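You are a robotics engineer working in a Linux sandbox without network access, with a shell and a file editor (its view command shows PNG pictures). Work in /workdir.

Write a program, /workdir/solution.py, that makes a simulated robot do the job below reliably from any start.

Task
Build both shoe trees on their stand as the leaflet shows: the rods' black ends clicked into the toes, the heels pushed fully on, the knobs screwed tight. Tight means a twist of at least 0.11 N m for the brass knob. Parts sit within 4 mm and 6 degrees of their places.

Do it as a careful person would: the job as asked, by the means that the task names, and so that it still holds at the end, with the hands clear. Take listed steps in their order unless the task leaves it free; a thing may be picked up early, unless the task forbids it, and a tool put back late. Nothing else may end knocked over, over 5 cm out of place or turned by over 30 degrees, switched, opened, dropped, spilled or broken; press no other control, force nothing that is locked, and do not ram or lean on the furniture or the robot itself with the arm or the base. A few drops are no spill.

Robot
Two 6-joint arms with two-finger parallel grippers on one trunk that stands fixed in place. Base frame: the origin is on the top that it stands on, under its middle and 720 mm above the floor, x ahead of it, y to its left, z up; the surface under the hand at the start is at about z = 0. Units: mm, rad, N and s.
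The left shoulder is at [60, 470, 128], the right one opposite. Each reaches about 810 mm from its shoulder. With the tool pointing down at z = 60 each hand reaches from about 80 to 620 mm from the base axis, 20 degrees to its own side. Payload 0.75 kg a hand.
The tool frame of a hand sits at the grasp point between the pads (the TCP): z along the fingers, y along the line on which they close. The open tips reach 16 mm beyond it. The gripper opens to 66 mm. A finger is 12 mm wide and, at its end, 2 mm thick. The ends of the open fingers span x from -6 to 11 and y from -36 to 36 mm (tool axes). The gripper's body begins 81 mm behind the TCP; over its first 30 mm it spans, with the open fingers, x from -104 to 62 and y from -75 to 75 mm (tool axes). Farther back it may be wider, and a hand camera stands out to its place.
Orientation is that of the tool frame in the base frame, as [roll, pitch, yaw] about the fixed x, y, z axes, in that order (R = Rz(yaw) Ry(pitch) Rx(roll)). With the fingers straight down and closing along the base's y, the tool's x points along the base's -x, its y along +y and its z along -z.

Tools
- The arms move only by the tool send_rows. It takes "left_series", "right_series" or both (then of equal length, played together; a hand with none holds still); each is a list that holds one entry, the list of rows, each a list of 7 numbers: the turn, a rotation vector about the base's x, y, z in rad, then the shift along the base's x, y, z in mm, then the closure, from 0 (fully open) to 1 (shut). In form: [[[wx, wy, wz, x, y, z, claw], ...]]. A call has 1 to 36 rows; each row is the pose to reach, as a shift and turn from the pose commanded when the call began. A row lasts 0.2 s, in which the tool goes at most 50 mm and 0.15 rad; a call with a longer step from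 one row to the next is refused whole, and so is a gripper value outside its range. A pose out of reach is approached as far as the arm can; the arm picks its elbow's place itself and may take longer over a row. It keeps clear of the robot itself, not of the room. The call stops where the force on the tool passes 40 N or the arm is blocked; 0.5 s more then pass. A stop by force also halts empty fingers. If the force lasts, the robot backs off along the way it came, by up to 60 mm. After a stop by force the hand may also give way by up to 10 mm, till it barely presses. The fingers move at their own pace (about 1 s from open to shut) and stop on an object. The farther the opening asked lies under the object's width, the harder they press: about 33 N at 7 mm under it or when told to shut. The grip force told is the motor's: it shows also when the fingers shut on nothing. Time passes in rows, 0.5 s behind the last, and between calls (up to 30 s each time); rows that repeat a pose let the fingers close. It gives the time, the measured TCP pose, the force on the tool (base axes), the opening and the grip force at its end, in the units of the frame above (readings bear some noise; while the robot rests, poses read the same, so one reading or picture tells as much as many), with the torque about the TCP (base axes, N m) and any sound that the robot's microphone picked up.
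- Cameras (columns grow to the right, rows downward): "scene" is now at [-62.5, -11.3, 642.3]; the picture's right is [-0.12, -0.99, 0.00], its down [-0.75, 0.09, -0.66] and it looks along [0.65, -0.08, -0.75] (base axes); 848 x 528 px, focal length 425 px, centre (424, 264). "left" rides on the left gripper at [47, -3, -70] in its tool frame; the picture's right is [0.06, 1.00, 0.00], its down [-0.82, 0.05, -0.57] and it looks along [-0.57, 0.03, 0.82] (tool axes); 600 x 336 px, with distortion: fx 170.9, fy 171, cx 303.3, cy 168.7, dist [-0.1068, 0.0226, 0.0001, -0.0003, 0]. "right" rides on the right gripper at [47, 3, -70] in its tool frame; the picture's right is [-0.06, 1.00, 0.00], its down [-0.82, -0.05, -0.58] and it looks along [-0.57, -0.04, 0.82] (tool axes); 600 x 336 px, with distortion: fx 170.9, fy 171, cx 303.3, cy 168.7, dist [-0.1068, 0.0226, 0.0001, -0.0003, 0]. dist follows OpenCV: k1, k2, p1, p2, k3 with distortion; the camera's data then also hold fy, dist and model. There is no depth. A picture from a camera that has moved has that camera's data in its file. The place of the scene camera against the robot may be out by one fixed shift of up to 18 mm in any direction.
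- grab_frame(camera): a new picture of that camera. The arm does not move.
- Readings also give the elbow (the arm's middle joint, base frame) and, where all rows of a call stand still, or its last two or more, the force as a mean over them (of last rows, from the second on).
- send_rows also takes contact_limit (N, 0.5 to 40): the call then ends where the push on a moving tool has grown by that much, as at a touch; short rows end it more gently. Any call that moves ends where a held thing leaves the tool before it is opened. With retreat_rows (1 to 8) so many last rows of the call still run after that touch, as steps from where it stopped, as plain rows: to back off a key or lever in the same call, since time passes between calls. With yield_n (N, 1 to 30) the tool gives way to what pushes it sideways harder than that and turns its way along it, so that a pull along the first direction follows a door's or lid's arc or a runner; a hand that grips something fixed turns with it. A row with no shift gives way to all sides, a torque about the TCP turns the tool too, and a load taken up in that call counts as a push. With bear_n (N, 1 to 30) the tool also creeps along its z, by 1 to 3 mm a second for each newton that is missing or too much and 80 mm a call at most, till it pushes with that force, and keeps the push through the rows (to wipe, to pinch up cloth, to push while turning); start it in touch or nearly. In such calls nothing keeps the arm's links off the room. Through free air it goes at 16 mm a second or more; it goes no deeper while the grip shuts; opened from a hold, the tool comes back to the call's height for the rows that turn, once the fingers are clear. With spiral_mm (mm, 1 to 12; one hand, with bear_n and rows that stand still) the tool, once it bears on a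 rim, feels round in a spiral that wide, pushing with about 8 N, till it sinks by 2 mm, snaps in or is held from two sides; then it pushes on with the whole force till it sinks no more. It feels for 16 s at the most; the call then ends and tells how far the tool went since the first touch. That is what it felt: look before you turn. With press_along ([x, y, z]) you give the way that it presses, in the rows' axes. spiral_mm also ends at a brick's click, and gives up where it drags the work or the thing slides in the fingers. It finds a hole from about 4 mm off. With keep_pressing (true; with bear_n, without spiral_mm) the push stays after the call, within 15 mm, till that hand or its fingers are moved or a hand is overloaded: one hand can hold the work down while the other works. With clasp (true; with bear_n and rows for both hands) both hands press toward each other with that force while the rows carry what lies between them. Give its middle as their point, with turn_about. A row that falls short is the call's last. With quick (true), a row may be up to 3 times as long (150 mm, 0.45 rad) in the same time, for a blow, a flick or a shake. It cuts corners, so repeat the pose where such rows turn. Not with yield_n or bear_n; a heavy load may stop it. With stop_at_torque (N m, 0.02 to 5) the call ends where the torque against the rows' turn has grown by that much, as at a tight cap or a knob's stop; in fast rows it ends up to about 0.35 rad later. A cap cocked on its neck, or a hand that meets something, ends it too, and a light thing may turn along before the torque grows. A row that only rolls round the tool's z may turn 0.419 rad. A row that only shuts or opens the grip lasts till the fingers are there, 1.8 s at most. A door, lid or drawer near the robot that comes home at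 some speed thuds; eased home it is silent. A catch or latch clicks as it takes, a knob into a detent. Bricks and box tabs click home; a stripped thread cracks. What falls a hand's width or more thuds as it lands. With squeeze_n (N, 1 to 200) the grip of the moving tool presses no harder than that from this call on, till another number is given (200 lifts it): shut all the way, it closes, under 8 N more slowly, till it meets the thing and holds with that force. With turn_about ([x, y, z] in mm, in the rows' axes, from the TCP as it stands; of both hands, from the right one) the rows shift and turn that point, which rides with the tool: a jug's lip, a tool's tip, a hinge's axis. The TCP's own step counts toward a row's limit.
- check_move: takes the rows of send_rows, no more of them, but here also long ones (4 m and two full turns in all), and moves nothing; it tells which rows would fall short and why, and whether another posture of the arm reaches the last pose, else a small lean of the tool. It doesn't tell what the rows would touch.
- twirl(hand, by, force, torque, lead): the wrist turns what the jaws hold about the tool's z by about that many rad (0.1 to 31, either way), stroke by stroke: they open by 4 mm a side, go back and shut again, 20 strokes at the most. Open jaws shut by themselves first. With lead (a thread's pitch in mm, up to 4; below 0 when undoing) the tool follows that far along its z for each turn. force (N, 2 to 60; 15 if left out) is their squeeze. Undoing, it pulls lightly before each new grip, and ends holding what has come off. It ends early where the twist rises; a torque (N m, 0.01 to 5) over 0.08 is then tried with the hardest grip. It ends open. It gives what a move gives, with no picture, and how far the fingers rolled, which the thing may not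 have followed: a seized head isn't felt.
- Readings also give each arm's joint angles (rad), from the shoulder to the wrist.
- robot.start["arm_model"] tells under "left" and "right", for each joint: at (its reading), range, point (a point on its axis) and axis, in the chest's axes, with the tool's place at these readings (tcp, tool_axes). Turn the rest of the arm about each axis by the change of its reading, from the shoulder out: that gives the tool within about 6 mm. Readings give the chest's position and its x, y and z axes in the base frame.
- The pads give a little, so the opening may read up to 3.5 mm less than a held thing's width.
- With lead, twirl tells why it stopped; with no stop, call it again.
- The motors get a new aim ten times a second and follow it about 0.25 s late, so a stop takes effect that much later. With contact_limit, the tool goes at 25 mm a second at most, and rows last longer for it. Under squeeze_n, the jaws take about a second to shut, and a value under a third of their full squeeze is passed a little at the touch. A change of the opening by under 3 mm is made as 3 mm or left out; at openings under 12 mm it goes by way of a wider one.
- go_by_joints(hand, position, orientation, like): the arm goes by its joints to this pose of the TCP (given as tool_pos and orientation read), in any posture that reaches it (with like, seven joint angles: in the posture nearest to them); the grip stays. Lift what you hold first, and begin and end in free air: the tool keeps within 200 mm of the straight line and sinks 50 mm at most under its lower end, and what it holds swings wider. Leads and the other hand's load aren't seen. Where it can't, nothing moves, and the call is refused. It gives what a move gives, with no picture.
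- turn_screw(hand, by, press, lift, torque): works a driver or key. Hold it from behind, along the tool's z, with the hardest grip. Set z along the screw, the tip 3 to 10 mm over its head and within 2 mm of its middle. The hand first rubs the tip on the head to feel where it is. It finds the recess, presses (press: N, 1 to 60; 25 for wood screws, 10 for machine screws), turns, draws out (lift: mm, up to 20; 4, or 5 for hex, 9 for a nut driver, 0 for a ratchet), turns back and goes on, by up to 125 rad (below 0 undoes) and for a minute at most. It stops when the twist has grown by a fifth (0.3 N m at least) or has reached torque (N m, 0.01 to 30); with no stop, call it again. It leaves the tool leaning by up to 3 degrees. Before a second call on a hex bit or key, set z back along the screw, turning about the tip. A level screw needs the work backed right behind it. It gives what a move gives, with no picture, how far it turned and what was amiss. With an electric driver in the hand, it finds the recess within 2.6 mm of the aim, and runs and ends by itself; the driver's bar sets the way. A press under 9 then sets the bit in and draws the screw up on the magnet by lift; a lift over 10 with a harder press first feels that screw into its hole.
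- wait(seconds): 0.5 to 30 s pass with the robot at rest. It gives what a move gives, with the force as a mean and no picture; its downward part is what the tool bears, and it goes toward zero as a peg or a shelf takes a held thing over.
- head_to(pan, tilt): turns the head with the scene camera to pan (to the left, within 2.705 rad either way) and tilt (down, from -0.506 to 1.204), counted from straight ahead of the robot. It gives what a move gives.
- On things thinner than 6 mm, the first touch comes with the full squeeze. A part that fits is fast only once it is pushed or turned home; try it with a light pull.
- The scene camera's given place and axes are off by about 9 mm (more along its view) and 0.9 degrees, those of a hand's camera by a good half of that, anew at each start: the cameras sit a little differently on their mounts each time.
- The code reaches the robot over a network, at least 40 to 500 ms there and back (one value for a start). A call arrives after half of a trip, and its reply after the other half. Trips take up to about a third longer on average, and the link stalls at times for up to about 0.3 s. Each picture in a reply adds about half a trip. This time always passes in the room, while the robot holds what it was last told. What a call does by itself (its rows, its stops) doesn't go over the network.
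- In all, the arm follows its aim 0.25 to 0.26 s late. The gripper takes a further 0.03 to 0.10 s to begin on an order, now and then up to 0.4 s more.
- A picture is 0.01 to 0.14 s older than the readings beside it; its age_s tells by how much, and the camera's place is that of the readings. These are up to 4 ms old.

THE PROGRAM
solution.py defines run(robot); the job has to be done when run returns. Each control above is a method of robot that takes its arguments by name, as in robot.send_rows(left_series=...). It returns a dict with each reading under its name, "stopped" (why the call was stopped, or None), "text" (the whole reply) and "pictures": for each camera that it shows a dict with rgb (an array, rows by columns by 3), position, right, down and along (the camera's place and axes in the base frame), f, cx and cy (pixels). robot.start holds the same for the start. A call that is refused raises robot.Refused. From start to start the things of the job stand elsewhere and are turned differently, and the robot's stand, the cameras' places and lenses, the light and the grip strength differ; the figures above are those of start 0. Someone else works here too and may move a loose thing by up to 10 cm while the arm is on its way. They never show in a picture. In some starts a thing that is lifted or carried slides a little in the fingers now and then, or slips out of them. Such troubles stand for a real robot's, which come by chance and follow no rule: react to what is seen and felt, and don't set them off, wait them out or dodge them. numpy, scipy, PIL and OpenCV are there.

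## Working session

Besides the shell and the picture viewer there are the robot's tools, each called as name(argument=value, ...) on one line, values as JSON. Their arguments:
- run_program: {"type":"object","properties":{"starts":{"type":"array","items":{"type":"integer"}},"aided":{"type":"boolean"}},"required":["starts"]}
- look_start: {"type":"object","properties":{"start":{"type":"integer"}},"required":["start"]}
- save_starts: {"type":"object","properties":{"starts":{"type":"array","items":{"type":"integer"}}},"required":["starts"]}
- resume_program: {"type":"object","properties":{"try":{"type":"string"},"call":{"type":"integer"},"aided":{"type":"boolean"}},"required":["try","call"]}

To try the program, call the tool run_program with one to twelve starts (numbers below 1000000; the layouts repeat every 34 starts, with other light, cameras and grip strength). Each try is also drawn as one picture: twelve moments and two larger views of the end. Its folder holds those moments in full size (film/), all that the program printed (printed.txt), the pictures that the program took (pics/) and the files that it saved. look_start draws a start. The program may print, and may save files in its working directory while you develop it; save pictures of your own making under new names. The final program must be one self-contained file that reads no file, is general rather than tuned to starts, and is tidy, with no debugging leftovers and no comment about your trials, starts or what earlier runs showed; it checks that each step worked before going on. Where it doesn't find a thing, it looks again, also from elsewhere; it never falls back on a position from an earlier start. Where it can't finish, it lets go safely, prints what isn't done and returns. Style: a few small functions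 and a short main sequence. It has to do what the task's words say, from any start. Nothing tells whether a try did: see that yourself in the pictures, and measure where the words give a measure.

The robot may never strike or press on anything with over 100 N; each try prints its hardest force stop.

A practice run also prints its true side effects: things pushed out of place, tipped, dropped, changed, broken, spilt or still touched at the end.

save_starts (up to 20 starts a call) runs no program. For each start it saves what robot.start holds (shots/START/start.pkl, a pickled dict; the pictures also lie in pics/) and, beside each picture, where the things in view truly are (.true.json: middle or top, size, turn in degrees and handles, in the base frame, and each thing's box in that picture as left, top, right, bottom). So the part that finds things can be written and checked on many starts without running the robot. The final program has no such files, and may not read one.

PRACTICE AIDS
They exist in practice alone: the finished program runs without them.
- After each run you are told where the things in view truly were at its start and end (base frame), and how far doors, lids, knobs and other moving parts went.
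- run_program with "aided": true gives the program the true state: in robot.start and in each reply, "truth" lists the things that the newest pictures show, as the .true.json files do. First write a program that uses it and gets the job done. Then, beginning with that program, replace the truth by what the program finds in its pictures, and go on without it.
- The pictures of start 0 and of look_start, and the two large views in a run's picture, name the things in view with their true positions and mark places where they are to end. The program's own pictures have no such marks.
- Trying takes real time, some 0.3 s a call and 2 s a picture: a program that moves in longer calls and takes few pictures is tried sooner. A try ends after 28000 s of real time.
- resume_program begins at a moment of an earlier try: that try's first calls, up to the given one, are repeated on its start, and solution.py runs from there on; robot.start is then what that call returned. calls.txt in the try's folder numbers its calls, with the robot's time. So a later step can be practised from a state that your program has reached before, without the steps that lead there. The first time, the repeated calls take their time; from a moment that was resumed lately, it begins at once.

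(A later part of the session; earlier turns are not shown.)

```bash
cd /workdir; ls; cat build.sh; wc -l src/*.py
```

```text
__pycache__
build.sh
dev
pics
runs
shots
solution.py
src
start0
v
#!/bin/bash
# build.sh [final | extra.py]
cd /workdir
if [ "$1" = final ]; then cat src/*.py | grep -v '# dev$' > solution.py; else cat src/*.py dev/hooks.py $1 > solution.py; fi
python -m py_compile solution.py && wc -l solution.py
   87 src/a_geom.py
  222 src/b_models.py
  151 src/c_view.py
  101 src/d_chain.py
  253 src/e_arm.py
  177 src/f_find.py
  283 src/g_bench.py
  455 src/h_steps.py
 1729 total
```

```bash
cd /workdir; cat src/h_steps.py
```

```text
# ---------------------------------------------------------------- the steps

HEEL_PLACE = TOE_BACK - TOE_TO_HEEL
KNOB_GRIP_HEIGHT = STAND_TOP + HEEL_HEIGHT + 22
STROKE = 320  # degrees
SNUG, TIGHT = 0.1, 0.22  # N m; the felt twist holds some 0.03 of the wrist's own friction


def seat_toe(bench, x):
    """Slides a toe into its recess, nose first."""
    place = shift(x, TOE_BACK, RECESS_FLOOR)
    bench.locate(bench.left)
    arm, T = bench.find([bench.left], Toe, (x, 110, 0))
    hold = bench.take(arm, Toe, T, bench.choose(arm, Toe, T, Toe.grips, [place])[0])
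    nose_down = place @ about((0, 110, 0), turn(x=-7))
    hold.carry(shift(0, -9, 36) @ nose_down, 64)
    hold.follow()
    for z in 18, 10:
        arm.move(hold.tool(shift(0, -9, z) @ nose_down), 8)
    hold.follow()
    arm.glide([hold.tool(T) for T in (shift(0, -9, 2) @ nose_down, shift(0, 2, 2) @ nose_down, shift(0, 2, 0.5) @ place)])
    arm.push(np.array([0, 0, -3]))
    note('toe at', hold.where)  # dev
    hold.feel()
    if hold.where[2, 3] > RECESS_FLOOR + 3.5:
        raise Failed('the toe did not sink into its recess')
    hold.release()
    bench.view(arm, spot_of(Toe, place), 170, -90)
    fit = fit_part(bench.masked(arm.look()), SeatedToe, place, spread((2, 2)))
    note('TOE', fit)  # dev
    truth('toe', fit.pose)  # dev
    if fit.share < 0.55 or norm(step_between(place, fit.pose)[:3]) > 4 or lean(fit.pose) > 5:
        raise Failed('the toe does not lie in its recess')
    bench.placed[Toe, x] = place


def see_bore(bench, x, side):
    """Looks at a seated toe. Gives the pose of a bore, rolled toward the hand, and whether a rod is in it."""
    arm = bench.right
    arm.open()
    arm.travel(arm.viewing((x, TOE_BACK, 47), 130, hand(90, 15), 0.05), 100)
    picture = arm.look()
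    for (part, *_), T in bench.placed.items():
        if part is Rod:
            picture.cover(part, T, 1)
    cov = spread(((2, 2, 0.2), (0.2, 0.2, 1)))
    fits = [fit_part(picture, SeatedToe, shift(x, TOE_BACK + y, RECESS_FLOOR), cov) for y in (-3, 1)]
    toe = max(fits, key=lambda fit: fit.count)
    if toe.share < 0.5:
        raise Failed('the toe is not seen in its recess')
    place = toe.pose @ shift(side, 0, TOE_BORE_HEIGHT) @ turn(y=-25)
    cov = spread(((0.7, 0.1, 0.5), (2, 0.1, 2)))
    fits = [fit_pose(picture, Rod.steel_edges, about(place[:3, 3], turn(x=droop)) @ place, cov) for droop in (0, 4)]
    note('ROD', *fits)  # dev
    return place, max(fit.share for fit in fits) > 0.45


def peck(hold, place, aside):
    """Aims a rod's tip at the bore by sight and feels whether it goes in."""
    arm = hold.arm
    for y in -58, -48:
        arm.move(hold.tool(shift(y=y) @ place), 8)
    picture = arm.look()
    hold.follow_tip(picture, (0, -3, 3, -6, 6))
    mouth = fit_pose(picture, lambda eye: bore(np.zeros(3), 3.6, -1, eye), place, spread(((2, 0.1, 2), 0.01)))
    note('mouth', mouth)  # dev
    truth('rod', hold.where, picture)  # dev
    place = shift(*aside) @ (mouth.pose if mouth.share > 0.7 else place)
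    for y in -36, -26:
        arm.move(hold.tool(shift(y=y) @ place), 8)
    note('tip at', apply(inv(place) @ hold.where, (0, 20, 0)))  # dev
    for y, least in (-15, -17.5), (-9, -12.5), (0, -4.5):
        arm.glide([hold.tool(shift(y=y) @ place)], 4)
        note('TIP', np.array(aside), apply(inv(place) @ hold.where, (0, 20, 0)), _ST['last']['right_force'])  # dev
        if (inv(place) @ hold.where)[1, 3] < least:
            arm.glide([hold.tool(shift(y=-36) @ place)], 8)
            return False
    return True


def insert_rod(bench, place):
    """Puts a rod's black end into a bore, trying round the aim that worked last."""
    arm, T = bench.find([bench.right], Rod, (place[0, 3], -200, 0))
    hold = bench.take(arm, Rod, T, bench.choose(arm, Rod, T, Rod.grips, [T])[0])
    arm.snapped = False
    around = 1.5 * np.array([(0, 0, 0), (1, 0, 0), (-1, 0, 0), (0, 0, 1), (0, 0, -1),
                             (0, 0, 0), (1, 0, 1), (-1, 0, -1), (1, 0, -1), (-1, 0, 1)])
    for asides in np.split(bench.knack + around, 2):
        hold.carry(shift(0, -62, 18) @ place, 55)
        hold.follow_tip(arm.look(), range(-15, 16, 3))
        for aside in asides:
            if peck(hold, place, aside):
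                bench.knack = 0.7 * aside + 0.3 * bench.knack
                arm.push(place[:3, 1] * 7)
                return hold.release()
    raise Failed('the rod did not go into the toe')


def click_home(arm, place):
    """Pushes ever harder with the shut fingers on the drooping end of a rod that is in its bore, till it clicks."""
    touch = shift(2.5, 0, -10.5) @ place @ shift(y=-96) @ hand(90, 19) @ shift(3, 0, -16)
    arm.set_gap(0)
    arm.travel(shift(0, -24, 20) @ touch, 100)
    for y in -20, -9:
        arm.move(shift(y=y) @ touch, 8)
    arm.glide([shift(y=2) @ touch], 4)
    for force in 8, 12, 15, 18, 21, 24, 26:
        if not arm.snapped:
            note('before', force, step_between(touch, arm.pose)[:3], _ST['last']['right_force'])  # dev
            arm.push(place[:3, 1] * force)
    arm.relax()
    arm.glide([shift(y=-12) @ touch])
    if not arm.snapped:
        raise Failed('the rod did not click into the toe')


def fit_rod(bench, x, side):
    bench.press(x)
    place, filled = see_bore(bench, x, side)
    if not filled:
        insert_rod(bench, place)
        place, filled = see_bore(bench, x, side)
    if not filled:
        raise Failed('the rod did not stay in the toe')
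    if not bench.right.snapped:
        click_home(bench.right, place)
    bench.placed[Rod, x, side] = place


def see_heel(bench, T):
    """Looks at a tree from behind for its heel, which is near a pose. Gives the picture and the heel's pose."""
    arm = bench.right
    arm.open()
    arm.travel(arm.viewing(apply(T, (0, 50, 15)), 180, hand(90, 0), 0.2))
    picture = arm.look()
    cov = spread(((3, 3, 0.2), (0.2, 0.2, 4)))
    fit = max((fit_part(picture, Heel, shift(y=y) @ T, cov) for y in (0, 5, -5)), key=lambda fit: fit.count)
    if fit.share < 0.45:
        raise Failed('the heel is not seen on the stand')
    return picture, fit.pose


def fit_rodded_toe(picture, x, heel):
    """Fits a toe with its rods, in a picture that also shows a heel."""
    free = picture.free.copy()
    picture.cover(Heel, heel)
    fit = fit_part(picture, RoddedToe, shift(x, TOE_BACK - 1, RECESS_FLOOR), spread(((1.5, 1.5, 0.2), (0.2, 0.2, 1))))
    picture.free = free
    return fit


def slide_on(hold, place):
    """Slides a heel along the stand onto the rods until it goes no farther. Tells whether it did."""
    for dx in 0, -1, 1, -2, 2, -0.5, 0.5, -3, 3, -1.5, 1.5:
        hold.arm.glide([hold.tool(place @ shift(dx, y)) for y in (-37, -30, -24, -17)], 4)
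        note('HEEL', dx, inv(place) @ hold.where, _ST['last']['right_force'])  # dev
        if (inv(place) @ hold.where)[1, 3] > -20.5:
            hold.arm.glide([hold.tool(place @ shift(y=y)) for y in (-8, 2)], 4)
            for force in 6, 10, 14, 18:
                before = hold.where
                hold.arm.push(place[:3, 1] * force)
                note('HEEL push', force, inv(place) @ hold.where, _ST['last']['right_force'])  # dev
                if force > 6 and (inv(place) @ hold.where)[1, 3] > -4 and hold.where[1, 3] - before[1, 3] < 0.7:
                    return True
    hold.arm.glide([hold.tool(place @ shift(y=-39))], 4)
    return False


def take_heel(bench, T):
    """Takes a heel that stands on the stand by its sides, low down."""
    bench.loose = []
    hold = bench.take(bench.right, Heel, T, shift(0, 10, 12) @ hand(90, 25) @ shift(-3, 0, -16))
    hold.origin = None
    return hold


def mount_heel(bench, x):
    behind = shift(x, -118, STAND_TOP)
    bench.press(x)
    arm, T = bench.find([bench.right], Heel, spot_of(Heel, behind))
    if outside(T[:3, 3], [(x - 8, -128, 28), (x + 8, -75, 37)]) > 0 or norm(step_between(T, behind)[3:]) > 0.2:
        bench.take(arm, Heel, T, bench.choose(arm, Heel, T, Heel.grips, [behind])[0]).put_down(behind, 72)
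        T = behind
    picture, T = see_heel(bench, T)
    place = fit_rodded_toe(picture, x, T).pose @ shift(0, -TOE_TO_HEEL, STAND_TOP - RECESS_FLOOR + 0.3)
    hold = take_heel(bench, T)
    if not slide_on(hold, place):
        raise Failed('the heel did not go onto the rods')
    hold.release()
    picture, T = see_heel(bench, place)
    truth('heel', T, picture)  # dev
    if (inv(place) @ T)[1, 3] < -4:
        raise Failed('the heel is not fully on')
    bench.placed[Heel, x] = T


def plan_knob(bench, arm, T):
    """The grip and the place for a knob's next move: upright to where both arms reach, or else one turn nearer to upright."""
    if lean(T) < 20:
        spots, tilts = apply(inv(bench.stand), [(165, y, 0) for y in (0, 55, -55)]), [0]
    else:
        side = np.sign(arm.chain.shoulder[1])
        spots = np.array([(x, side * y, 0) for x, y in ((-20, 330), (20, 290), (-70, 290))])
        tilts = (0, 90) if lean(T) < 135 else (90, 180)
    others = [spot_of(Knob, other) for other in bench.sighted + [other for _, other in bench.loose]]
    others = [other for other in others if norm(other - spot_of(Knob, T)) > 20]
    spots = [spot for spot in spots if all(norm((other - spot)[:2]) > 50 for other in others)]
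    for tilt in tilts:
        rests = [turn(z=yaw) @ turn(x=tilt) @ turn(z=spin)
                 for yaw in range(0, 360, 30) for spin in (range(0, 360, 60) if tilt == 90 else [0])]
        with suppress(Failed):
            return bench.choose(arm, Knob, T, Knob.grips, [resting(Knob, rest, spot) for spot in spots for rest in rests])
    raise Failed('there is no room to take the knob')


def fetch_knob(bench):
    """Hands a knob over by way of the table, standing it up first if need be. Gives the right hand's hold."""
    expected = []
    for _ in range(6):
        arm, T = bench.find(list(bench.arms), Knob, (-180, 0, 0), *expected)
        truth('knob', T)  # dev
        if arm is bench.right and lean(T) < 10 and any(bench.room(arm, T @ G, Knob.opening) > 3 for G in Knob.screwing_grips):
            return bench.take(arm, Knob, T, bench.choose(arm, Knob, T, Knob.screwing_grips, [T])[0])
        grip, place = plan_knob(bench, arm, T)
        bench.take(arm, Knob, T, grip).put_down(place, 95 if lean(T) < 20 else 50)
        expected = [place]
    raise Failed('the knob could not be stood up')


def wound_back(arm, point):
    """The hand upright at a point, with its wrist turned back as far as it goes."""
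    return shift(*point) @ hand(arm.bearing(point) + 160)


def see_under(hold, heel, cov):
    """Fits a heel over which the hand holds a knob."""
    picture = hold.arm.look()
    picture.cover(Knob, hold.where)
    return picture, fit_part(picture, Heel, heel, cov)


def see_stud(hold, heel):
    """Gives a heel's pose as its stud shows it."""
    picture, fit = see_under(hold, heel, spread(((2, 2, 0.2), (0.2, 0.2, 2))))
    if fit.share < 0.45:
        raise Failed('the heel is not seen on the stand')
    stud = fit_pose(picture, lambda eye: outline(Heel.stud, eye, YELLOW, 0.7), fit.pose, spread(((1, 1, 0.1), 0.01)))
    note('stud', stud)  # dev
    truth('heel', stud.pose)  # dev
    return stud.pose if stud.share > 0.6 else fit.pose


def has_caught(hold, heel):
    """Lifts a knob and draws it back a little. Tells whether the heel comes along."""
    arm = hold.arm
    heel, low = see_under(hold, heel, spread(((2, 2, 0.2), (0.2, 0.2, 3))))[1].pose, arm.pose
    arm.glide([shift(0, y, 4.5) @ low for y in (0, -5)], 3)
    picture, stayed = see_under(hold, heel, spread((0.4, 0.5)))
    came = fit_part(picture, Heel, shift(*step_between(low, arm.pose)[:3]) @ heel, spread((0.4, 1)))
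    note('PULL', step_between(low, arm.pose)[:3], stayed, came)  # dev
    truth('heel', heel)  # dev
    return came.count > stayed.count


def start_knob(bench, x):
    """Sets a knob on its stud and gives it the first turn."""
    bench.clear()
    bench.locate(bench.right)
    hold = fetch_knob(bench)
    arm, heel = hold.arm, bench.placed[Heel, x]
    for aside in (0, 0), (0, 0), (2, 0), (-2, 0), (0, 2), (0, -2):
        def above(height):
            return wound_back(arm, apply(heel, (*aside, STUD_TOP + height))) @ shift(*-hold.pose[:3, 3] - (1.4, 0, 0))

        arm.travel(above(28), 130)
        arm.fix_aim()
        arm.move(above(24), 8)
        hold.feel()
        heel = see_stud(hold, heel)
        for height in 14, 6:
            arm.move(above(height), 8)
        arm.glide([above(-4)], 4)
        note('KNOB', aside, inv(heel) @ hold.where, _ST['last']['right_force'], arm.gap)  # dev
        truth('knob', hold.where, arm.look())  # dev
        arm.roll(STROKE)
        note('KNOB rolled', inv(heel) @ hold.where, _ST['last']['right_force'], _ST['last']['right_torque'], arm.gap)  # dev
        hold.feel()
        low = arm.pose
        if has_caught(hold, heel):
            arm.glide([shift(0, 1, 1) @ low, low], 3)
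            bench.placed[Knob, x] = heel @ shift(z=HEEL_HEIGHT + 3)
            return hold.release()
    raise Failed('the knob did not catch its thread')


def see_tree(bench, x):
    """Looks at a tree with its heel on. Gives the picture, the toe's fit and the heel's pose."""
    bench.locate(bench.right)
    picture, heel = see_heel(bench, bench.placed[Heel, x])
    bench.placed[Heel, x] = heel
    return picture, fit_rodded_toe(picture, x, heel), heel


def true_up(bench, x, within=2):
    """Brings a tree in line with its recess and its heel fully on, unless they are within so many mm of that."""
    place = shift(x, HEEL_PLACE, STAND_TOP)
    for within in within, 2, 2.5, 3.3:
        _, toe, heel = see_tree(bench, x)
        aside, short = abs(heel[0, 3] - x), -TOE_TO_HEEL - (inv(toe.pose) @ heel)[1, 3]
        toe_aside = spot_of(Toe, toe.pose)[0] - x
        in_recess = toe.share > 0.5 and abs(toe_aside) < 2.6
        note('TREE', toe, heel, aside, short, toe_aside)  # dev
        truth('heel', heel)  # dev
        if in_recess and max(aside, short, abs(heading(heel)) / 2) < within:
            return
        hold = take_heel(bench, heel)
        swings = [0] if in_recess else [0, 6 * np.sign(toe_aside), 0]
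        back = shift(y=heel[1, 3] - HEEL_PLACE) @ place
        hold.arm.glide([hold.tool(back), *(hold.tool(shift(y=3) @ place @ turn(z=swing)) for swing in swings)], 3)
        note('TRUED', hold.where, _ST['last']['right_force'])  # dev
        bench.placed[Heel, x] = place
        hold.release()
    raise Failed('the tree does not stay in its recess with its heel fully on')


def come_down(arm, goal):
    """Brings the open fingers down round a knob."""
    arm.set_gap(Knob.opening)
    arm.travel(shift(z=34) @ goal, 130)
    arm.fix_aim()
    for z in 24, 8:
        arm.move(shift(z=z) @ goal, 8)


def grip_knob(arm, goal):
    arm.move(goal, 8)
    arm.settle(goal, 0.8)
    arm.relax()
    arm.set_gap(0)
    if abs(arm.gap + 1.5 - Knob.width) > 4:
        arm.set_gap(Knob.opening)
        raise Failed('the knob is not on its stud')
    arm.push(np.array([0, 0, -4]), firm=False)


def let_go(arm):
    arm.set_gap(40)
    arm.move(shift(z=35) @ arm.pose)


def run_down(arm, goal):
    """Turns a knob stroke by stroke till it is snug."""
    come_down(arm, shift(z=4) @ goal)
    for strokes in range(12):
        grip_knob(arm, shift(z=max(0, 4 - 0.7 * strokes)) @ goal)
        start = arm.joints[5]  # dev
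        stopped = arm.roll(STROKE, 5, stop_at_torque=SNUG)['stopped']
        note('STROKE', strokes * STROKE + np.degrees(arm.joints[5] - start), step_between(goal, arm.pose)[:3], _ST['last']['right_force'], str(_ST['last']['right_torque']), arm.gap)  # dev
        if stopped:
            return let_go(arm)
        arm.set_gap(40)
        arm.roll(-STROKE)
    raise Failed('the knob does not come down')


def nip_up(arm, goal):
    """Takes a knob with the middle of the pads and turns it on by small steps. Tells whether it is felt to be tight."""
    goal = goal @ shift(x=-2)
    come_down(arm, goal)
    grip_knob(arm, goal)
    twists = [0]
    while len(twists) < 20 and twists[-1] < TIGHT:
        arm.roll(2)
        twists.append(arm.twist_felt())
    note('NIP', str(np.round(twists, 2).tolist()), arm.gap, step_between(goal, arm.pose)[:3])  # dev
    let_go(arm)
    return twists[-1] >= TIGHT or np.mean(twists[-4:]) > TIGHT - 0.05


def tighten_knob(bench, x):
    """Screws a knob tight, while the left hand keeps the toe in its recess."""
    true_up(bench, x, 3)
    bench.press(x)
    goal = wound_back(bench.right, np.array([x, HEEL_PLACE - 2.5, KNOB_GRIP_HEIGHT]))
    for _ in range(8):
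        run_down(bench.right, goal)
        if nip_up(bench.right, goal):
            break
    else:
        raise Failed('the knob does not come tight')
    bench.clear()
    true_up(bench, x, 0)
    picture, _, heel = see_tree(bench, x)
    fit = fit_part(picture, Knob, heel @ shift(z=HEEL_HEIGHT + 2), spread(((0.3, 0.3, 2), 0.2)))
    note('SEAT', fit, (inv(heel) @ fit.pose)[2, 3] - HEEL_HEIGHT)  # dev
    truth('knob', fit.pose)  # dev
    if fit.share < 0.4 or (inv(heel) @ fit.pose)[2, 3] > HEEL_HEIGHT + 3:
        raise Failed('the knob is not down on its heel')


# ---------------------------------------------------------------- the job

def calibrate_arms(bench):
    for arm, side in (bench.left, 1), (bench.right, -1):
        bench.clear()
        if not (calibrate(arm, side) or calibrate(arm, side)):
            raise Failed(f'the {arm.name} arm could not be calibrated')
    bench.clear()


def steps():
    """What is to be done, in the leaflet's order, each with its function and that one's arguments."""
    trees = dict(zip(TREES, ('far', 'near')))
    yield 'getting to know the stand', calibrate_arms
    for x, tree in trees.items():
        yield f'seating the {tree} toe', seat_toe, x
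    for x, tree in trees.items():
        for side, which in zip(BORES, ('first', 'second')):
            yield f'clicking the {which} rod into the {tree} toe', fit_rod, x, side
    for x, tree in trees.items():
        yield f'pushing the {tree} heel on', mount_heel, x
    for x, tree in trees.items():
        yield f'starting the {tree} knob', start_knob, x
        yield f'tightening the {tree} knob', tighten_knob, x
    for x, tree in trees.items():
        yield f'checking the {tree} tree', true_up, x


def persist(bench, step, *args):
    """Does a step; after a mishap it clears the hands and begins the step again."""
    for tries_left in range(6, -1, -1):
        try:
            return step(bench, *args)
        except (Failed, bench.robot.Refused) as reason:
            note('MISHAP', str(reason))  # dev
            if not tries_left:
                raise
            bench.clear()


def run(robot):
    todo, bench = list(steps()), None
    try:
        bench = Bench(robot)
        while todo:
            persist(bench, *todo[0][1:])
            todo.pop(0)
            checkpoint(bench, str(len(todo)))  # dev
        print('Both shoe trees are built.')
    except (Failed, robot.Refused) as reason:
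        print(f'Gave up: {reason}. Not done:', ', '.join(name for name, *_ in todo))
    if bench is not None:
        bench.clear()
```

```bash
cd /workdir; cat src/g_bench.py
```

```text
# ---------------------------------------------------------------- the bench

class Bench:
    """The two arms, calibrated to the stand, and what is known of the parts."""

    def __init__(self, robot):
        self.robot, self.stand, self.placed, self.loose = robot, find_stand(robot), {}, []
        self.arms = self.left, self.right = Arm(robot, 'left', self.stand), Arm(robot, 'right', self.stand)
        self.left.other, self.right.other = self.right, self.left
        self.pressed, self.back, self.sighted, self.hemmed_in, self.misses = None, LEAFLETS, [], [], 0
        self.knack = np.array([0.7, 0, -0.5])

    def park(self, arm):
        x, y, _ = arm.chain.shoulder
        goal = inv(self.stand) @ shift(x + 200, 0.6 * y, 290) @ hand(-np.sign(y) * 40)
        if norm(step_between(arm.pose, goal)[:3]) > 25:
            arm.travel(goal)

    def masked(self, picture, spared=None):
        for (part, *_), T in self.placed.items():
            if part is not spared:
                picture.cover(part, T)
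        return picture

    def anchor(self, moved):
        """Keeps the frame on the stand, which has moved so."""
        moved = shift(*moved[:2, 3]) @ turn(z=heading(moved))
        self.stand = self.stand @ moved
        for arm in self.arms:
            arm.calibration.foot_as_told = inv(moved) @ arm.calibration.foot_as_told

    def locate(self, arm):
        """Looks where the stand is now, since its board slides easily."""
        side = np.sign(arm.chain.shoulder[1])
        for _ in range(3):
            if self.view(arm, np.array([0, side * 70, STAND_TOP]), 230, -side * 90, 0.3):
                fit = fit_pose(self.masked(arm.look()), stand_edges, np.eye(4), spread(((6, 6, 0.2), (0.05, 0.05, 1))))
                if fit.share > 0.55:
                    return self.anchor(fit.pose)
            self.park(arm)
            self.anchor(inv(self.stand) @ find_stand(self.robot))
        raise Failed('the stand was lost from view')

    def clearance(self, tool, gap):
        """How far a hand keeps from the room, the robot's foot and the parts. Its tips may come near the ground."""
        own = hand_points(gap)
        points = apply(tool, own)
        gaps = [self.back + 0.45 * points[:, 2] - points[:, 0], points[:, 1] - WALL - 20,
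                (points[:, 2] - ground(points)) * np.where(own[:, 2] > 0, 30, 1),
                *(outside(points, box) for box in (FENCE, *CRADLES)),
                outside(apply(self.stand, points), [(-60, -50, 0), (65, 50, 90)])]
        things = [(part, T) for (part, *_), T in self.placed.items()] + self.loose
        return np.min(gaps + [outside(apply(inv(T), points), part.body) for part, T in things])

    def view(self, arm, spot, distance, facing=None, above=0.1, pitches=(0, -20, 20, -40), unlike=None):
        """Brings a hand's camera to bear on a spot, from whichever side it can, or from another than `unlike`."""
        yaws = [] if facing is None else [facing, facing + 180]
        yaws += list(arm.bearing(spot) + np.roll([0, 45, -45, 90, -90, 135, -135], -self.misses))
        for pitch in pitches:
            for yaw in yaws:
                goal = arm.viewing(spot, distance, hand(yaw, pitch), above)
                sight = unit(spot - apply(goal, arm.calibration.mount_as_told[:3, 3]))
                if ((unlike is None or sight @ unit(spot - unlike.pose[:3, 3]) < 0.85)
                        and norm(arm.outward(goal[:3, 3])) > 170 and arm.reaches(goal)
                        and self.clearance(goal, 66) > 10 and arm.allows(arm.route(goal))):
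                    arm.open()
                    arm.travel(goal)
                    return True
        return False

    def overviews(self, arms):
        """Pictures of the table: from the head, then from the hands."""
        for arm in arms * 2:
            picture = grab(self.robot, 'scene')
            stand = fit_stand(picture)
            picture.pose = inv(self.stand if stand is None else stand) @ picture.pose
            yield self.masked(picture)
            for x, y in (-130, 200), (50, 200), (50, 420), (-130, 420), (-130, 0), (30, 0):
                if self.view(self.use(arm, arms), np.array([x, np.sign(arm.chain.shoulder[1]) * y, 0]), 330):
                    yield self.masked(arm.look())
            self.park(arm)

    def use(self, arm, arms):
        """Gets the other arm out of the way of this one."""
        for other in arms:
            if other is not arm and other.pose[2, 3] < 280:
                self.park(other)
        return arm

    def close_up(self, arm, part, rough, unlike=None):
        """Gives a close picture of a part that was sighted and its rough pose in it, following it if it has moved."""
        for _ in range(3):
            spot = spot_of(part, rough)
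            how = {Rod: (175, heading(rough), 0.5), Knob: (150, None, 0.1, (27, 15, 0, -20))}.get(part, (190,))
            if not self.view(arm, spot, *how, unlike=unlike):
                break
            picture = self.masked(arm.look())
            near = nearest_first(part, sightings(picture, part), spot)
            if not near or norm(spot_of(part, near[0]) - spot) > 140:
                break
            rough = near[0]
            if norm(spot_of(part, rough) - spot) < 25:
                return picture, rough
        raise Failed(f'the {part.name} is not seen from near')

    def examine(self, arm, part, rough):
        """Looks closely at a part that was sighted and gives its pose."""
        picture, rough = self.close_up(arm, part, rough)
        if part is Knob:
            other, again = self.close_up(arm, part, rough, picture)
            T = recognise_knob([picture, other], [spot_of(part, rough), spot_of(part, again)])
        else:
            T = recognise(picture, part, rough)
        if T is None:
            raise Failed(f'this is no {part.name}')
        picture.cover(part, T, 6)
        self.loose = [(kind, other) for kind in (Heel, Knob) for other in sightings(picture, kind)]
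        return T

    def candidates(self, arms, part, toward, expected):
        yield from expected
        for picture in self.overviews(arms):
            self.sighted = nearest_first(part, sightings(picture, part), toward)[:4]
            yield from sorted(self.sighted, key=lambda T: sum(norm(spot_of(part, T) - spot) < 25 for spot in self.hemmed_in))

    def find(self, arms, part, toward, *expected):
        """Looks for a loose part, the nearest to a point first. Gives the arm that is at it, and its pose."""
        self.loose = []
        for rough in self.candidates(arms, part, toward, expected):
            arm = min(arms, key=lambda arm: norm(arm.outward(spot_of(part, rough) - (0, 50, 0))))
            with suppress(Failed):
                return arm, self.examine(self.use(arm, arms), part, rough)
            self.misses += 1
        raise Failed(f'no {part.name} was found')

    def room(self, arm, goal, gap):
        """The clearance of a hand that comes in to a pose, fingers first."""
        way = goal, goal @ shift(z=-55)
        upright = goal[2, 2] < -0.6 and abs(goal[2, 1]) < 0.45
        return min(self.clearance(G, gap) for G in way) if upright and all(map(arm.reaches, way)) else -np.inf

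    def choose(self, arm, part, T, grips, places):
        """The first of the places, with the first of the grips, for which the hand has room at both ends."""
        self.back = max(self.back, apply(T, part.body)[:, 0].max() + 2)
        rooms = [self.room(arm, T @ grip, part.opening) for grip in grips]
        for needed in 8, 3, -3:
            fitting = [grip for grip, room in zip(grips, rooms) if room > needed]
            for place in places:
                for grip in list(fitting):
                    if self.room(arm, place @ grip, part.opening) > needed:
                        nearer = shift(*-6 * unit(arm.outward(T[:3, 3])), -4) @ T @ grip
                        if arm.allows([*arm.route(T @ grip @ shift(z=-55)), nearer]):
                            return grip, place
                        fitting = [other for other in fitting if other is not grip]
        self.hemmed_in.append(spot_of(part, T))
        raise Failed(f'there is no room to take the {part.name}')

    def take(self, arm, part, T, grip):
        """Takes hold of a part, watching that it stays where it was."""
        arm.set_gap(part.opening)
        arm.travel(T @ grip @ shift(z=-55))
        for back in 24, 10:
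            fit = fit_part(self.masked(arm.look(), part), part, T, spread(((3, 3, 0.3), (0.3, 0.3, 2))))
            if fit.share < 0.3 or norm(step_between(T, fit.pose)[:3]) > 7:
                raise Failed(f'the {part.name} is no longer where it was')
            if part in (Heel, Knob):
                T = shift(*step_between(T, fit.pose)[:2]) @ T
            arm.move(T @ grip @ shift(z=-back), 10)
        arm.move(T @ grip, 10)
        arm.settle(T @ grip, 1.2)
        arm.set_gap(0)
        if abs(arm.gap + 1.5 - part.width) > 4:
            arm.set_gap(part.opening)
            raise Failed(f'the {part.name} was missed')
        arm.hold = Hold(arm, part, T)
        return arm.hold

    def press(self, x):
        """Presses a toe into its recess with the left fingertips, which also keeps the board from sliding."""
        arm = self.left
        if self.pressed != x:
            self.clear()
            self.locate(self.right)
            goal = shift(x, TOE_BACK + 80, RECESS_FLOOR + 31) @ hand(-90, 45) @ shift(-8, 0, -16)
            arm.set_gap(0)
            arm.travel(shift(0, 6, 22) @ goal, 110)
            arm.move(shift(0, 2, 8) @ goal, 8)
            self.pressed = x
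            arm.glide([shift(0, -1, -3) @ goal])
            arm.press(np.array([0, -5, -17]))

    def let_up(self):
        if self.pressed is not None:
            self.pressed = None
            self.left.relax()
            self.left.move(shift(0, 10, 55) @ self.left.pose)

    def clear(self):
        """Puts back what the hands hold and takes them away."""
        for arm in self.right, self.left:
            for attempt in range(3):
                with suppress(Failed, self.robot.Refused):
                    hold = arm.hold
                    if arm.holds and hold.origin is not None and attempt == 0:
                        hold.put_down(hold.origin, 75)
                    elif hold:
                        hold.release()
                    if arm is self.left:
                        self.let_up()
                    self.park(arm)
                    break


class Hold:
    """A part in a hand. `pose` is the part's pose in the tool's frame."""

    def __init__(self, arm, part, T):
        self.arm, self.part, self.origin = arm, part, T
        held = inv(arm.pose) @ T
        across = np.abs(held[1, :2]).argmax()
        squared = np.cross(held[:3, across], (0, np.sign(held[1, across]), 0))
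        if part in (Rod, Heel):
            held = about(spot_of(part, held), twist(np.r_[0, 0, 0, squared])) @ held
        self.pose = shift(y=-apply(held, part.body.min(0) / 2 + part.body.max(0) / 2)[1]) @ held
        self.seen = None if part in (Rod, Knob) else self.see(self.pose).pose

    @property
    def where(self):
        return self.arm.pose @ self.pose

    def tool(self, T):
        """Where the hand has to be for the part to be at a pose."""
        return T @ inv(self.pose)

    def see(self, guess):
        picture = self.arm.look()
        return fit_part(picture, self.part, guess, spread(((3, 0.5, 3), (0.7, 4, 0.7))), picture.tool)

    def feel(self):
        if not self.arm.holds:
            raise Failed(f'the {self.part.name} slipped out of the fingers')

    def follow(self):
        """Follows a slip in the fingers."""
        self.feel()
        fit = self.see(self.seen)
        if np.abs(apply(fit.pose, self.part.body) - apply(self.seen, self.part.body)).max() > 3:
            self.pose, self.seen = fit.pose @ inv(self.seen) @ self.pose, fit.pose

    def follow_tip(self, picture, pivots):
        """Finds how far a rod has pivoted between the fingers, from where its tip is seen."""
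        self.feel()
        pinch = apply(inv(self.pose), (3, 0, 8)) * (0, 1, 0)
        guesses = [self.pose @ about(pinch, turn(x=pivot)) for pivot in pivots]
        cov = spread((0.3, (0.1, 2, 0.7)))
        fits = [fit_pose(picture, Rod.tip_edges, guess, cov, pinch, picture.tool) for guess in guesses]
        fit = max(fits, key=lambda fit: fit.count)
        note('tip', fit, apply(inv(self.pose) @ fit.pose, (0, 20, 0)) - (0, 20, 0))  # dev
        if fit.share > 0.5:
            self.pose = fit.pose

    def carry(self, T, level):
        """Takes the part to a pose, with its underside passing at a level."""
        below = self.arm.pose[2, 3] - apply(self.where, self.part.body)[:, 2].min()
        self.arm.travel(self.tool(T), level + below)

    def put_down(self, T, level):
        self.carry(shift(z=35) @ T, level)
        if self.seen is not None:
            self.follow()
        self.arm.move(self.tool(shift(z=10) @ T), 10)
        self.arm.glide([self.tool(shift(z=-1) @ T)])
        self.arm.push(np.array([0, 0, -2]))
        note('put down', self.where)  # dev
        self.release()

    def release(self):
        self.arm.relax()
        self.arm.set_gap(min(self.part.opening, 2 * self.part.width))
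        self.arm.hold = None
        self.arm.move(self.arm.pose @ shift(z=-50))
```

```bash
cd /workdir; cat src/e_arm.py
```

```text
COMPLIANCE = np.array([5.7, 4.3, 4.3, 14, 9, 20]) * 1e-6  # rad per N mm


class Arm:
    """Moves one hand in the stand's frame.

    `aim` holds the commanded joint angles. The joints trail it by their friction
    and their load, so each aim leads by as much.
    """

    def __init__(self, robot, name, stand):
        self.robot, self.name, self.closure, self.snapped = robot, name, 0.0, False
        self.hold = self.other = self.pressing = None
        self.chain = Chain(robot.start['arm_model'][name], robot.start['chest position'])
        self.read(robot.wait(seconds=1))
        self.calibration = Calibration(self.chain, inv(self.told) @ grab(robot, name).pose, stand)
        self.fix_aim()

    def read(self, reply):
        turned = Rotation.from_euler('xyz', reply[self.name + '_orientation']).as_matrix()
        self.told = pose(reply[self.name + '_tool_pos'], turned)
        self.joints = self.chain.inverse(self.told, np.array(reply[self.name + '_joint angles'])[JOINTS])
        self.gap = reply[self.name + '_finger_gap']
        self.snapped |= 'snap' in reply['text']
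        return reply

    @property
    def pose(self):
        return self.calibration.tool(self.joints)

    @property
    def base(self):
        return self.calibration.base(self.calibration.x)

    def outward(self, point):
        """The level vector from the shoulder to a point."""
        return (point - apply(self.base, self.chain.shoulder))[:2]

    def bearing(self, point):
        return np.degrees(np.arctan2(*self.outward(point)[::-1]))

    @property
    def holds(self):
        return self.hold is not None and self.gap > self.hold.part.width / 2

    def lag(self, joints, directions):
        reach = norm((self.chain.forward(joints)[:3, 3] - self.chain.shoulder)[:2])
        friction = np.array([3, 2.5 + 0.034 * reach, 7, 3, 4.5, 2.5])
        return (directions * friction + [0, 2.5 - 0.045 * reach, 0, 0, 0, 0]) / 1000 + self.sag

    def fix_aim(self):
        """Commands the present pose outright, in free air, so that the aim is known exactly."""
        self.sag, self.doubt = np.zeros(6), np.full(6, 20.0)
        aim = self.joints + self.lag(self.joints, 0)
        T = self.chain.forward(aim)
        self.read(self.robot.go_by_joints(hand=self.name, position=T[:3, 3].tolist(), like=np.insert(aim, 2, 0).tolist(),
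                                          orientation=Rotation.from_matrix(T[:3, :3]).as_euler('xyz').tolist()))
        self.aim = aim

    def reset_aim(self):
        """A stop leaves the hand commanded to about where it is."""
        self.aim, self.doubt = self.joints, np.full(6, 20.0)

    def learn_sag(self, directions):
        """Learns from a free move how the joints trail. What is too much for sag is put down to the aim."""
        self.doubt += 0.7
        gain = np.abs(directions) * self.doubt / (self.doubt + 1)
        sag = self.sag + gain * (self.aim - self.joints - self.lag(self.joints, directions))
        self.sag, self.doubt = np.clip(sag, -0.03, 0.03), self.doubt * (1 - gain)
        self.aim = self.aim + self.sag - sag

    def series(self, aims):
        steps = [step_between(self.chain.forward(self.aim), self.chain.forward(aim)) for aim in aims]
        return {self.name + '_series': [[[*np.roll(step, 3).tolist(), self.closure] for step in steps]]}

    def send(self, aims, rows=36, **options):
        self.pressing = None
        for first in range(0, len(aims), rows):
            part = aims[first:first + rows]
            reply = self.read(self.robot.send_rows(**self.series(part), **options))
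            self.aim = part[-1]
            if reply['stopped']:
                self.other.read(reply)
                self.reset_aim()
                self.other.reset_aim()
                if self.other.pressing is not None:
                    self.other.press(self.other.pressing)
                break
        return reply

    def reaches(self, goal):
        """Tells whether the arm takes a pose at ease, with the back of its elbow clear of the wall."""
        joints = self.calibration.joints(goal)
        elbow = apply(self.base, self.chain.elbow(joints))[:2] - 57 * unit(self.outward(goal[:3, 3]))
        exact = norm(step_between(self.calibration.tool(joints), goal)) < 0.1
        return exact and self.chain.comfortable(joints) and elbow[1] > WALL + 55

    def allows(self, goals):
        """Asks the robot whether the hand can go through these poses without meeting it."""
        stops = [self.joints, *map(self.calibration.joints, goals)]
        path = [joints for a, b in zip(stops, stops[1:]) for joints in np.linspace(a, b, 5)[1:]]
        return 'short' not in self.robot.check_move(**self.series(path))['text']

    def plan(self, goal, pace):
        """The aims for an eased straight move, and the way that each joint turns at its end."""
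        start, end = self.joints, self.calibration.joints(goal)
        origin, way = self.pose[:3, 3], goal[:3, 3] - self.pose[:3, 3]
        swing = np.abs(end - start)
        turning = max(swing[0], swing[1], swing[3:].sum(), norm(step_between(self.pose, goal)[3:]))
        count = int(np.ceil(1.5 * max(norm(way) / pace, turning / 0.1))) + 2
        aims, joints, lead = [], start, self.aim - start
        for share in np.linspace(0, 1, count + 1)[1:]:
            share = share * share * (3 - 2 * share)
            between = start + share * (end - start)
            T = pose(origin + share * way, self.calibration.tool(between)[:3, :3])
            before, joints = joints, self.calibration.joints(T, between)
            directions = np.sign(joints - before)
            lead = lead + np.clip(self.lag(joints, directions) - lead, -0.02, 0.02)
            aims.append(joints + lead)
        return aims, directions

    def move(self, goal, pace=28):
        """Goes straight to a pose in free air."""
        aims, directions = self.plan(goal, pace)
        stopped = self.send(aims)['stopped']
        if stopped or norm(step_between(self.pose, goal) * [1, 1, 1, 200, 200, 200]) > 30:
            self.reset_aim()
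            raise Failed(f'the {self.name} hand was stopped on its way')
        self.learn_sag(directions)

    def settle(self, goal, within=0.6):
        """Trims the last millimetres, if it can without the shoulder, whose friction is the greatest."""
        scale = np.array([1, 1, 1, 50, 50, 50])
        for _ in range(8):
            error = step_between(self.pose, goal) * scale
            if norm(error[:3]) < within and norm(error[3:]) < 2 * within:
                return True
            to_base = np.kron(np.eye(2), self.base[:3, :3].T)
            J = self.chain.forward(self.joints, True)[1] * scale[:, None]
            change = np.linalg.solve(J, to_base @ error)
            if abs(change[1]) < 0.008:
                change = np.linalg.lstsq(J * [1, 0, 1, 1, 1, 1], to_base @ error, rcond=None)[0]
            directions = np.sign(change) * (np.abs(change) * norm(J, axis=0) > 0.25)
            aim = self.joints + change * np.abs(directions) + self.lag(self.joints, directions)
            self.send([(self.aim + aim) / 2, aim])
            self.learn_sag(directions)
        return False

    def glide(self, goals, pace=6):
        """Goes through poses at which the hand may touch something."""
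        return all(not self.send(self.plan(goal, pace)[0])['stopped'] for goal in goals)

    def push(self, force, firm=True):
        """Pushes from where the hand is; if firm, with a force on top of the friction."""
        J = np.kron(np.eye(2), self.base[:3, :3]) @ self.chain.forward(self.joints, True)[1]
        directions = firm * np.sign(np.linalg.solve(J, np.r_[force, 0, 0, 0]))
        aim = self.joints + self.lag(self.joints, directions) + COMPLIANCE * (force @ J[:3])
        return self.send([*np.linspace(self.aim, aim, 5)[1:], aim])

    def press(self, force):
        """Pushes, and takes the push up again whenever a stop of the other hand ends it."""
        self.push(force)
        self.pressing = force

    def relax(self):
        self.push(np.zeros(3))

    def roll(self, angle, pace=8, **options):
        """Turns the last joint alone, clockwise as seen from behind the hand."""
        aims = np.linspace(self.aim, self.aim + np.radians(angle) * np.eye(6)[5], abs(angle) // pace + 2)
        return self.send(list(aims[1:]), 176 // pace, **options)

    def twist_felt(self):
        """The torque against a clockwise roll."""
        return -self.told[:3, 2] @ self.read(self.robot.wait(seconds=0.5))[self.name + '_torque']

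    def set_gap(self, gap, squeeze=200):
        self.closure = float(np.clip(1 - gap / 66, 0, 1))
        return self.send([self.aim] * 2, squeeze_n=squeeze)

    def open(self):
        if self.closure:
            self.set_gap(66)

    def hide_fingers(self, picture):
        for side in (-1, 1):
            rim = polyline(finger_rim(side, self.gap), DARK, 3)[0]
            picture.hide(picture.pixels(apply(inv(self.calibration.mount(self.calibration.x)), rim)))

    def look(self, masked=True):
        self.read(self.robot.wait(seconds=0.5))
        picture = grab(self.robot, self.name)
        picture.joints, picture.tool, picture.pose = self.joints, self.pose, self.calibration.camera(self.joints)
        if masked:
            self.hide_fingers(picture)
        return picture

    def viewing(self, target, distance, hand, above=0.1):
        """The pose, turned like `hand`, that shows a point a little above the picture's middle."""
        mount = self.calibration.mount(self.calibration.x)
        return shift(*target) @ hand @ shift(*-apply(mount, unit(np.array([0, -above, 1])) * distance))

    def over(self, T, height, radius=0):
        """The pose raised to a height, and moved in or out till it is in reach and that far from the shoulder."""
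        T, way = shift(z=max(0, height - T[2, 3])) @ T, self.outward(T[:3, 3])
        for step in np.arange(max(0, radius - norm(way)), 200, 10) * np.sign(350 - norm(way)):
            if self.reaches(shift(*step * unit(way)) @ T):
                return shift(*step * unit(way)) @ T
        return T

    def route(self, goal, height=125):
        """Poses that lead up, over and down to a goal, with any wide turn made away from the shoulder."""
        here = self.pose
        radius = 250 if norm(step_between(here, goal)[3:]) > 0.3 else 0
        stops = [here]
        for T in (self.over(here, height), self.over(here, height, radius),
                  self.over(goal, height, radius), self.over(goal, height)):
            if min(np.abs(T - other).max() for other in (stops[-1], goal)) > 12:
                stops.append(T)
        return stops[1:] + [goal]

    def travel(self, goal, height=125):
        for stop in self.route(goal, height):
            self.move(stop)


def grab(robot, camera):
    return Picture(robot.grab_frame(camera=camera)['pictures'][camera])


def calibrate(arm, side):
    """Shows the stand to a hand's camera from many sides and fits the arm's errors to it."""
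    calibration, pictures = arm.calibration, []
    for yaw, pitch, roll, distance in ((45, 0, 0, 320), (0, -15, 0, 280), (-40, 0, 12, 230), (15, 15, -15, 220),
                                       (60, -20, 0, 200), (90, 0, 15, 200), (90, 22, 0, 230), (135, 5, -12, 220),
                                       (170, -15, 0, 220), (90, -10, -15, 180)):
        views = [arm.viewing((0, side * y, STAND_TOP), distance, hand(-side * yaw, pitch, side * roll), 0.3)
                 for y in range(70, 200, 25)]
        view = next(filter(arm.reaches, views), None)
        if view is not None:
            arm.travel(view)
            picture = arm.look(masked=False)
            if len(pictures) < 3:
                calibration.fit_fingers(picture, arm.gap)
            arm.hide_fingers(picture)
            picture.free[cv2.dilate(picture.maps[..., CEDAR], np.ones((5, 5))) > 0.7] = 0
            calibration.fit_stand(picture)
            pictures.append(picture)
    calibration.cov *= 9
    shares = [calibration.fit_stand(picture).share for picture in pictures]
    return len(shares) >= 5 and np.median(shares) > 0.6
```

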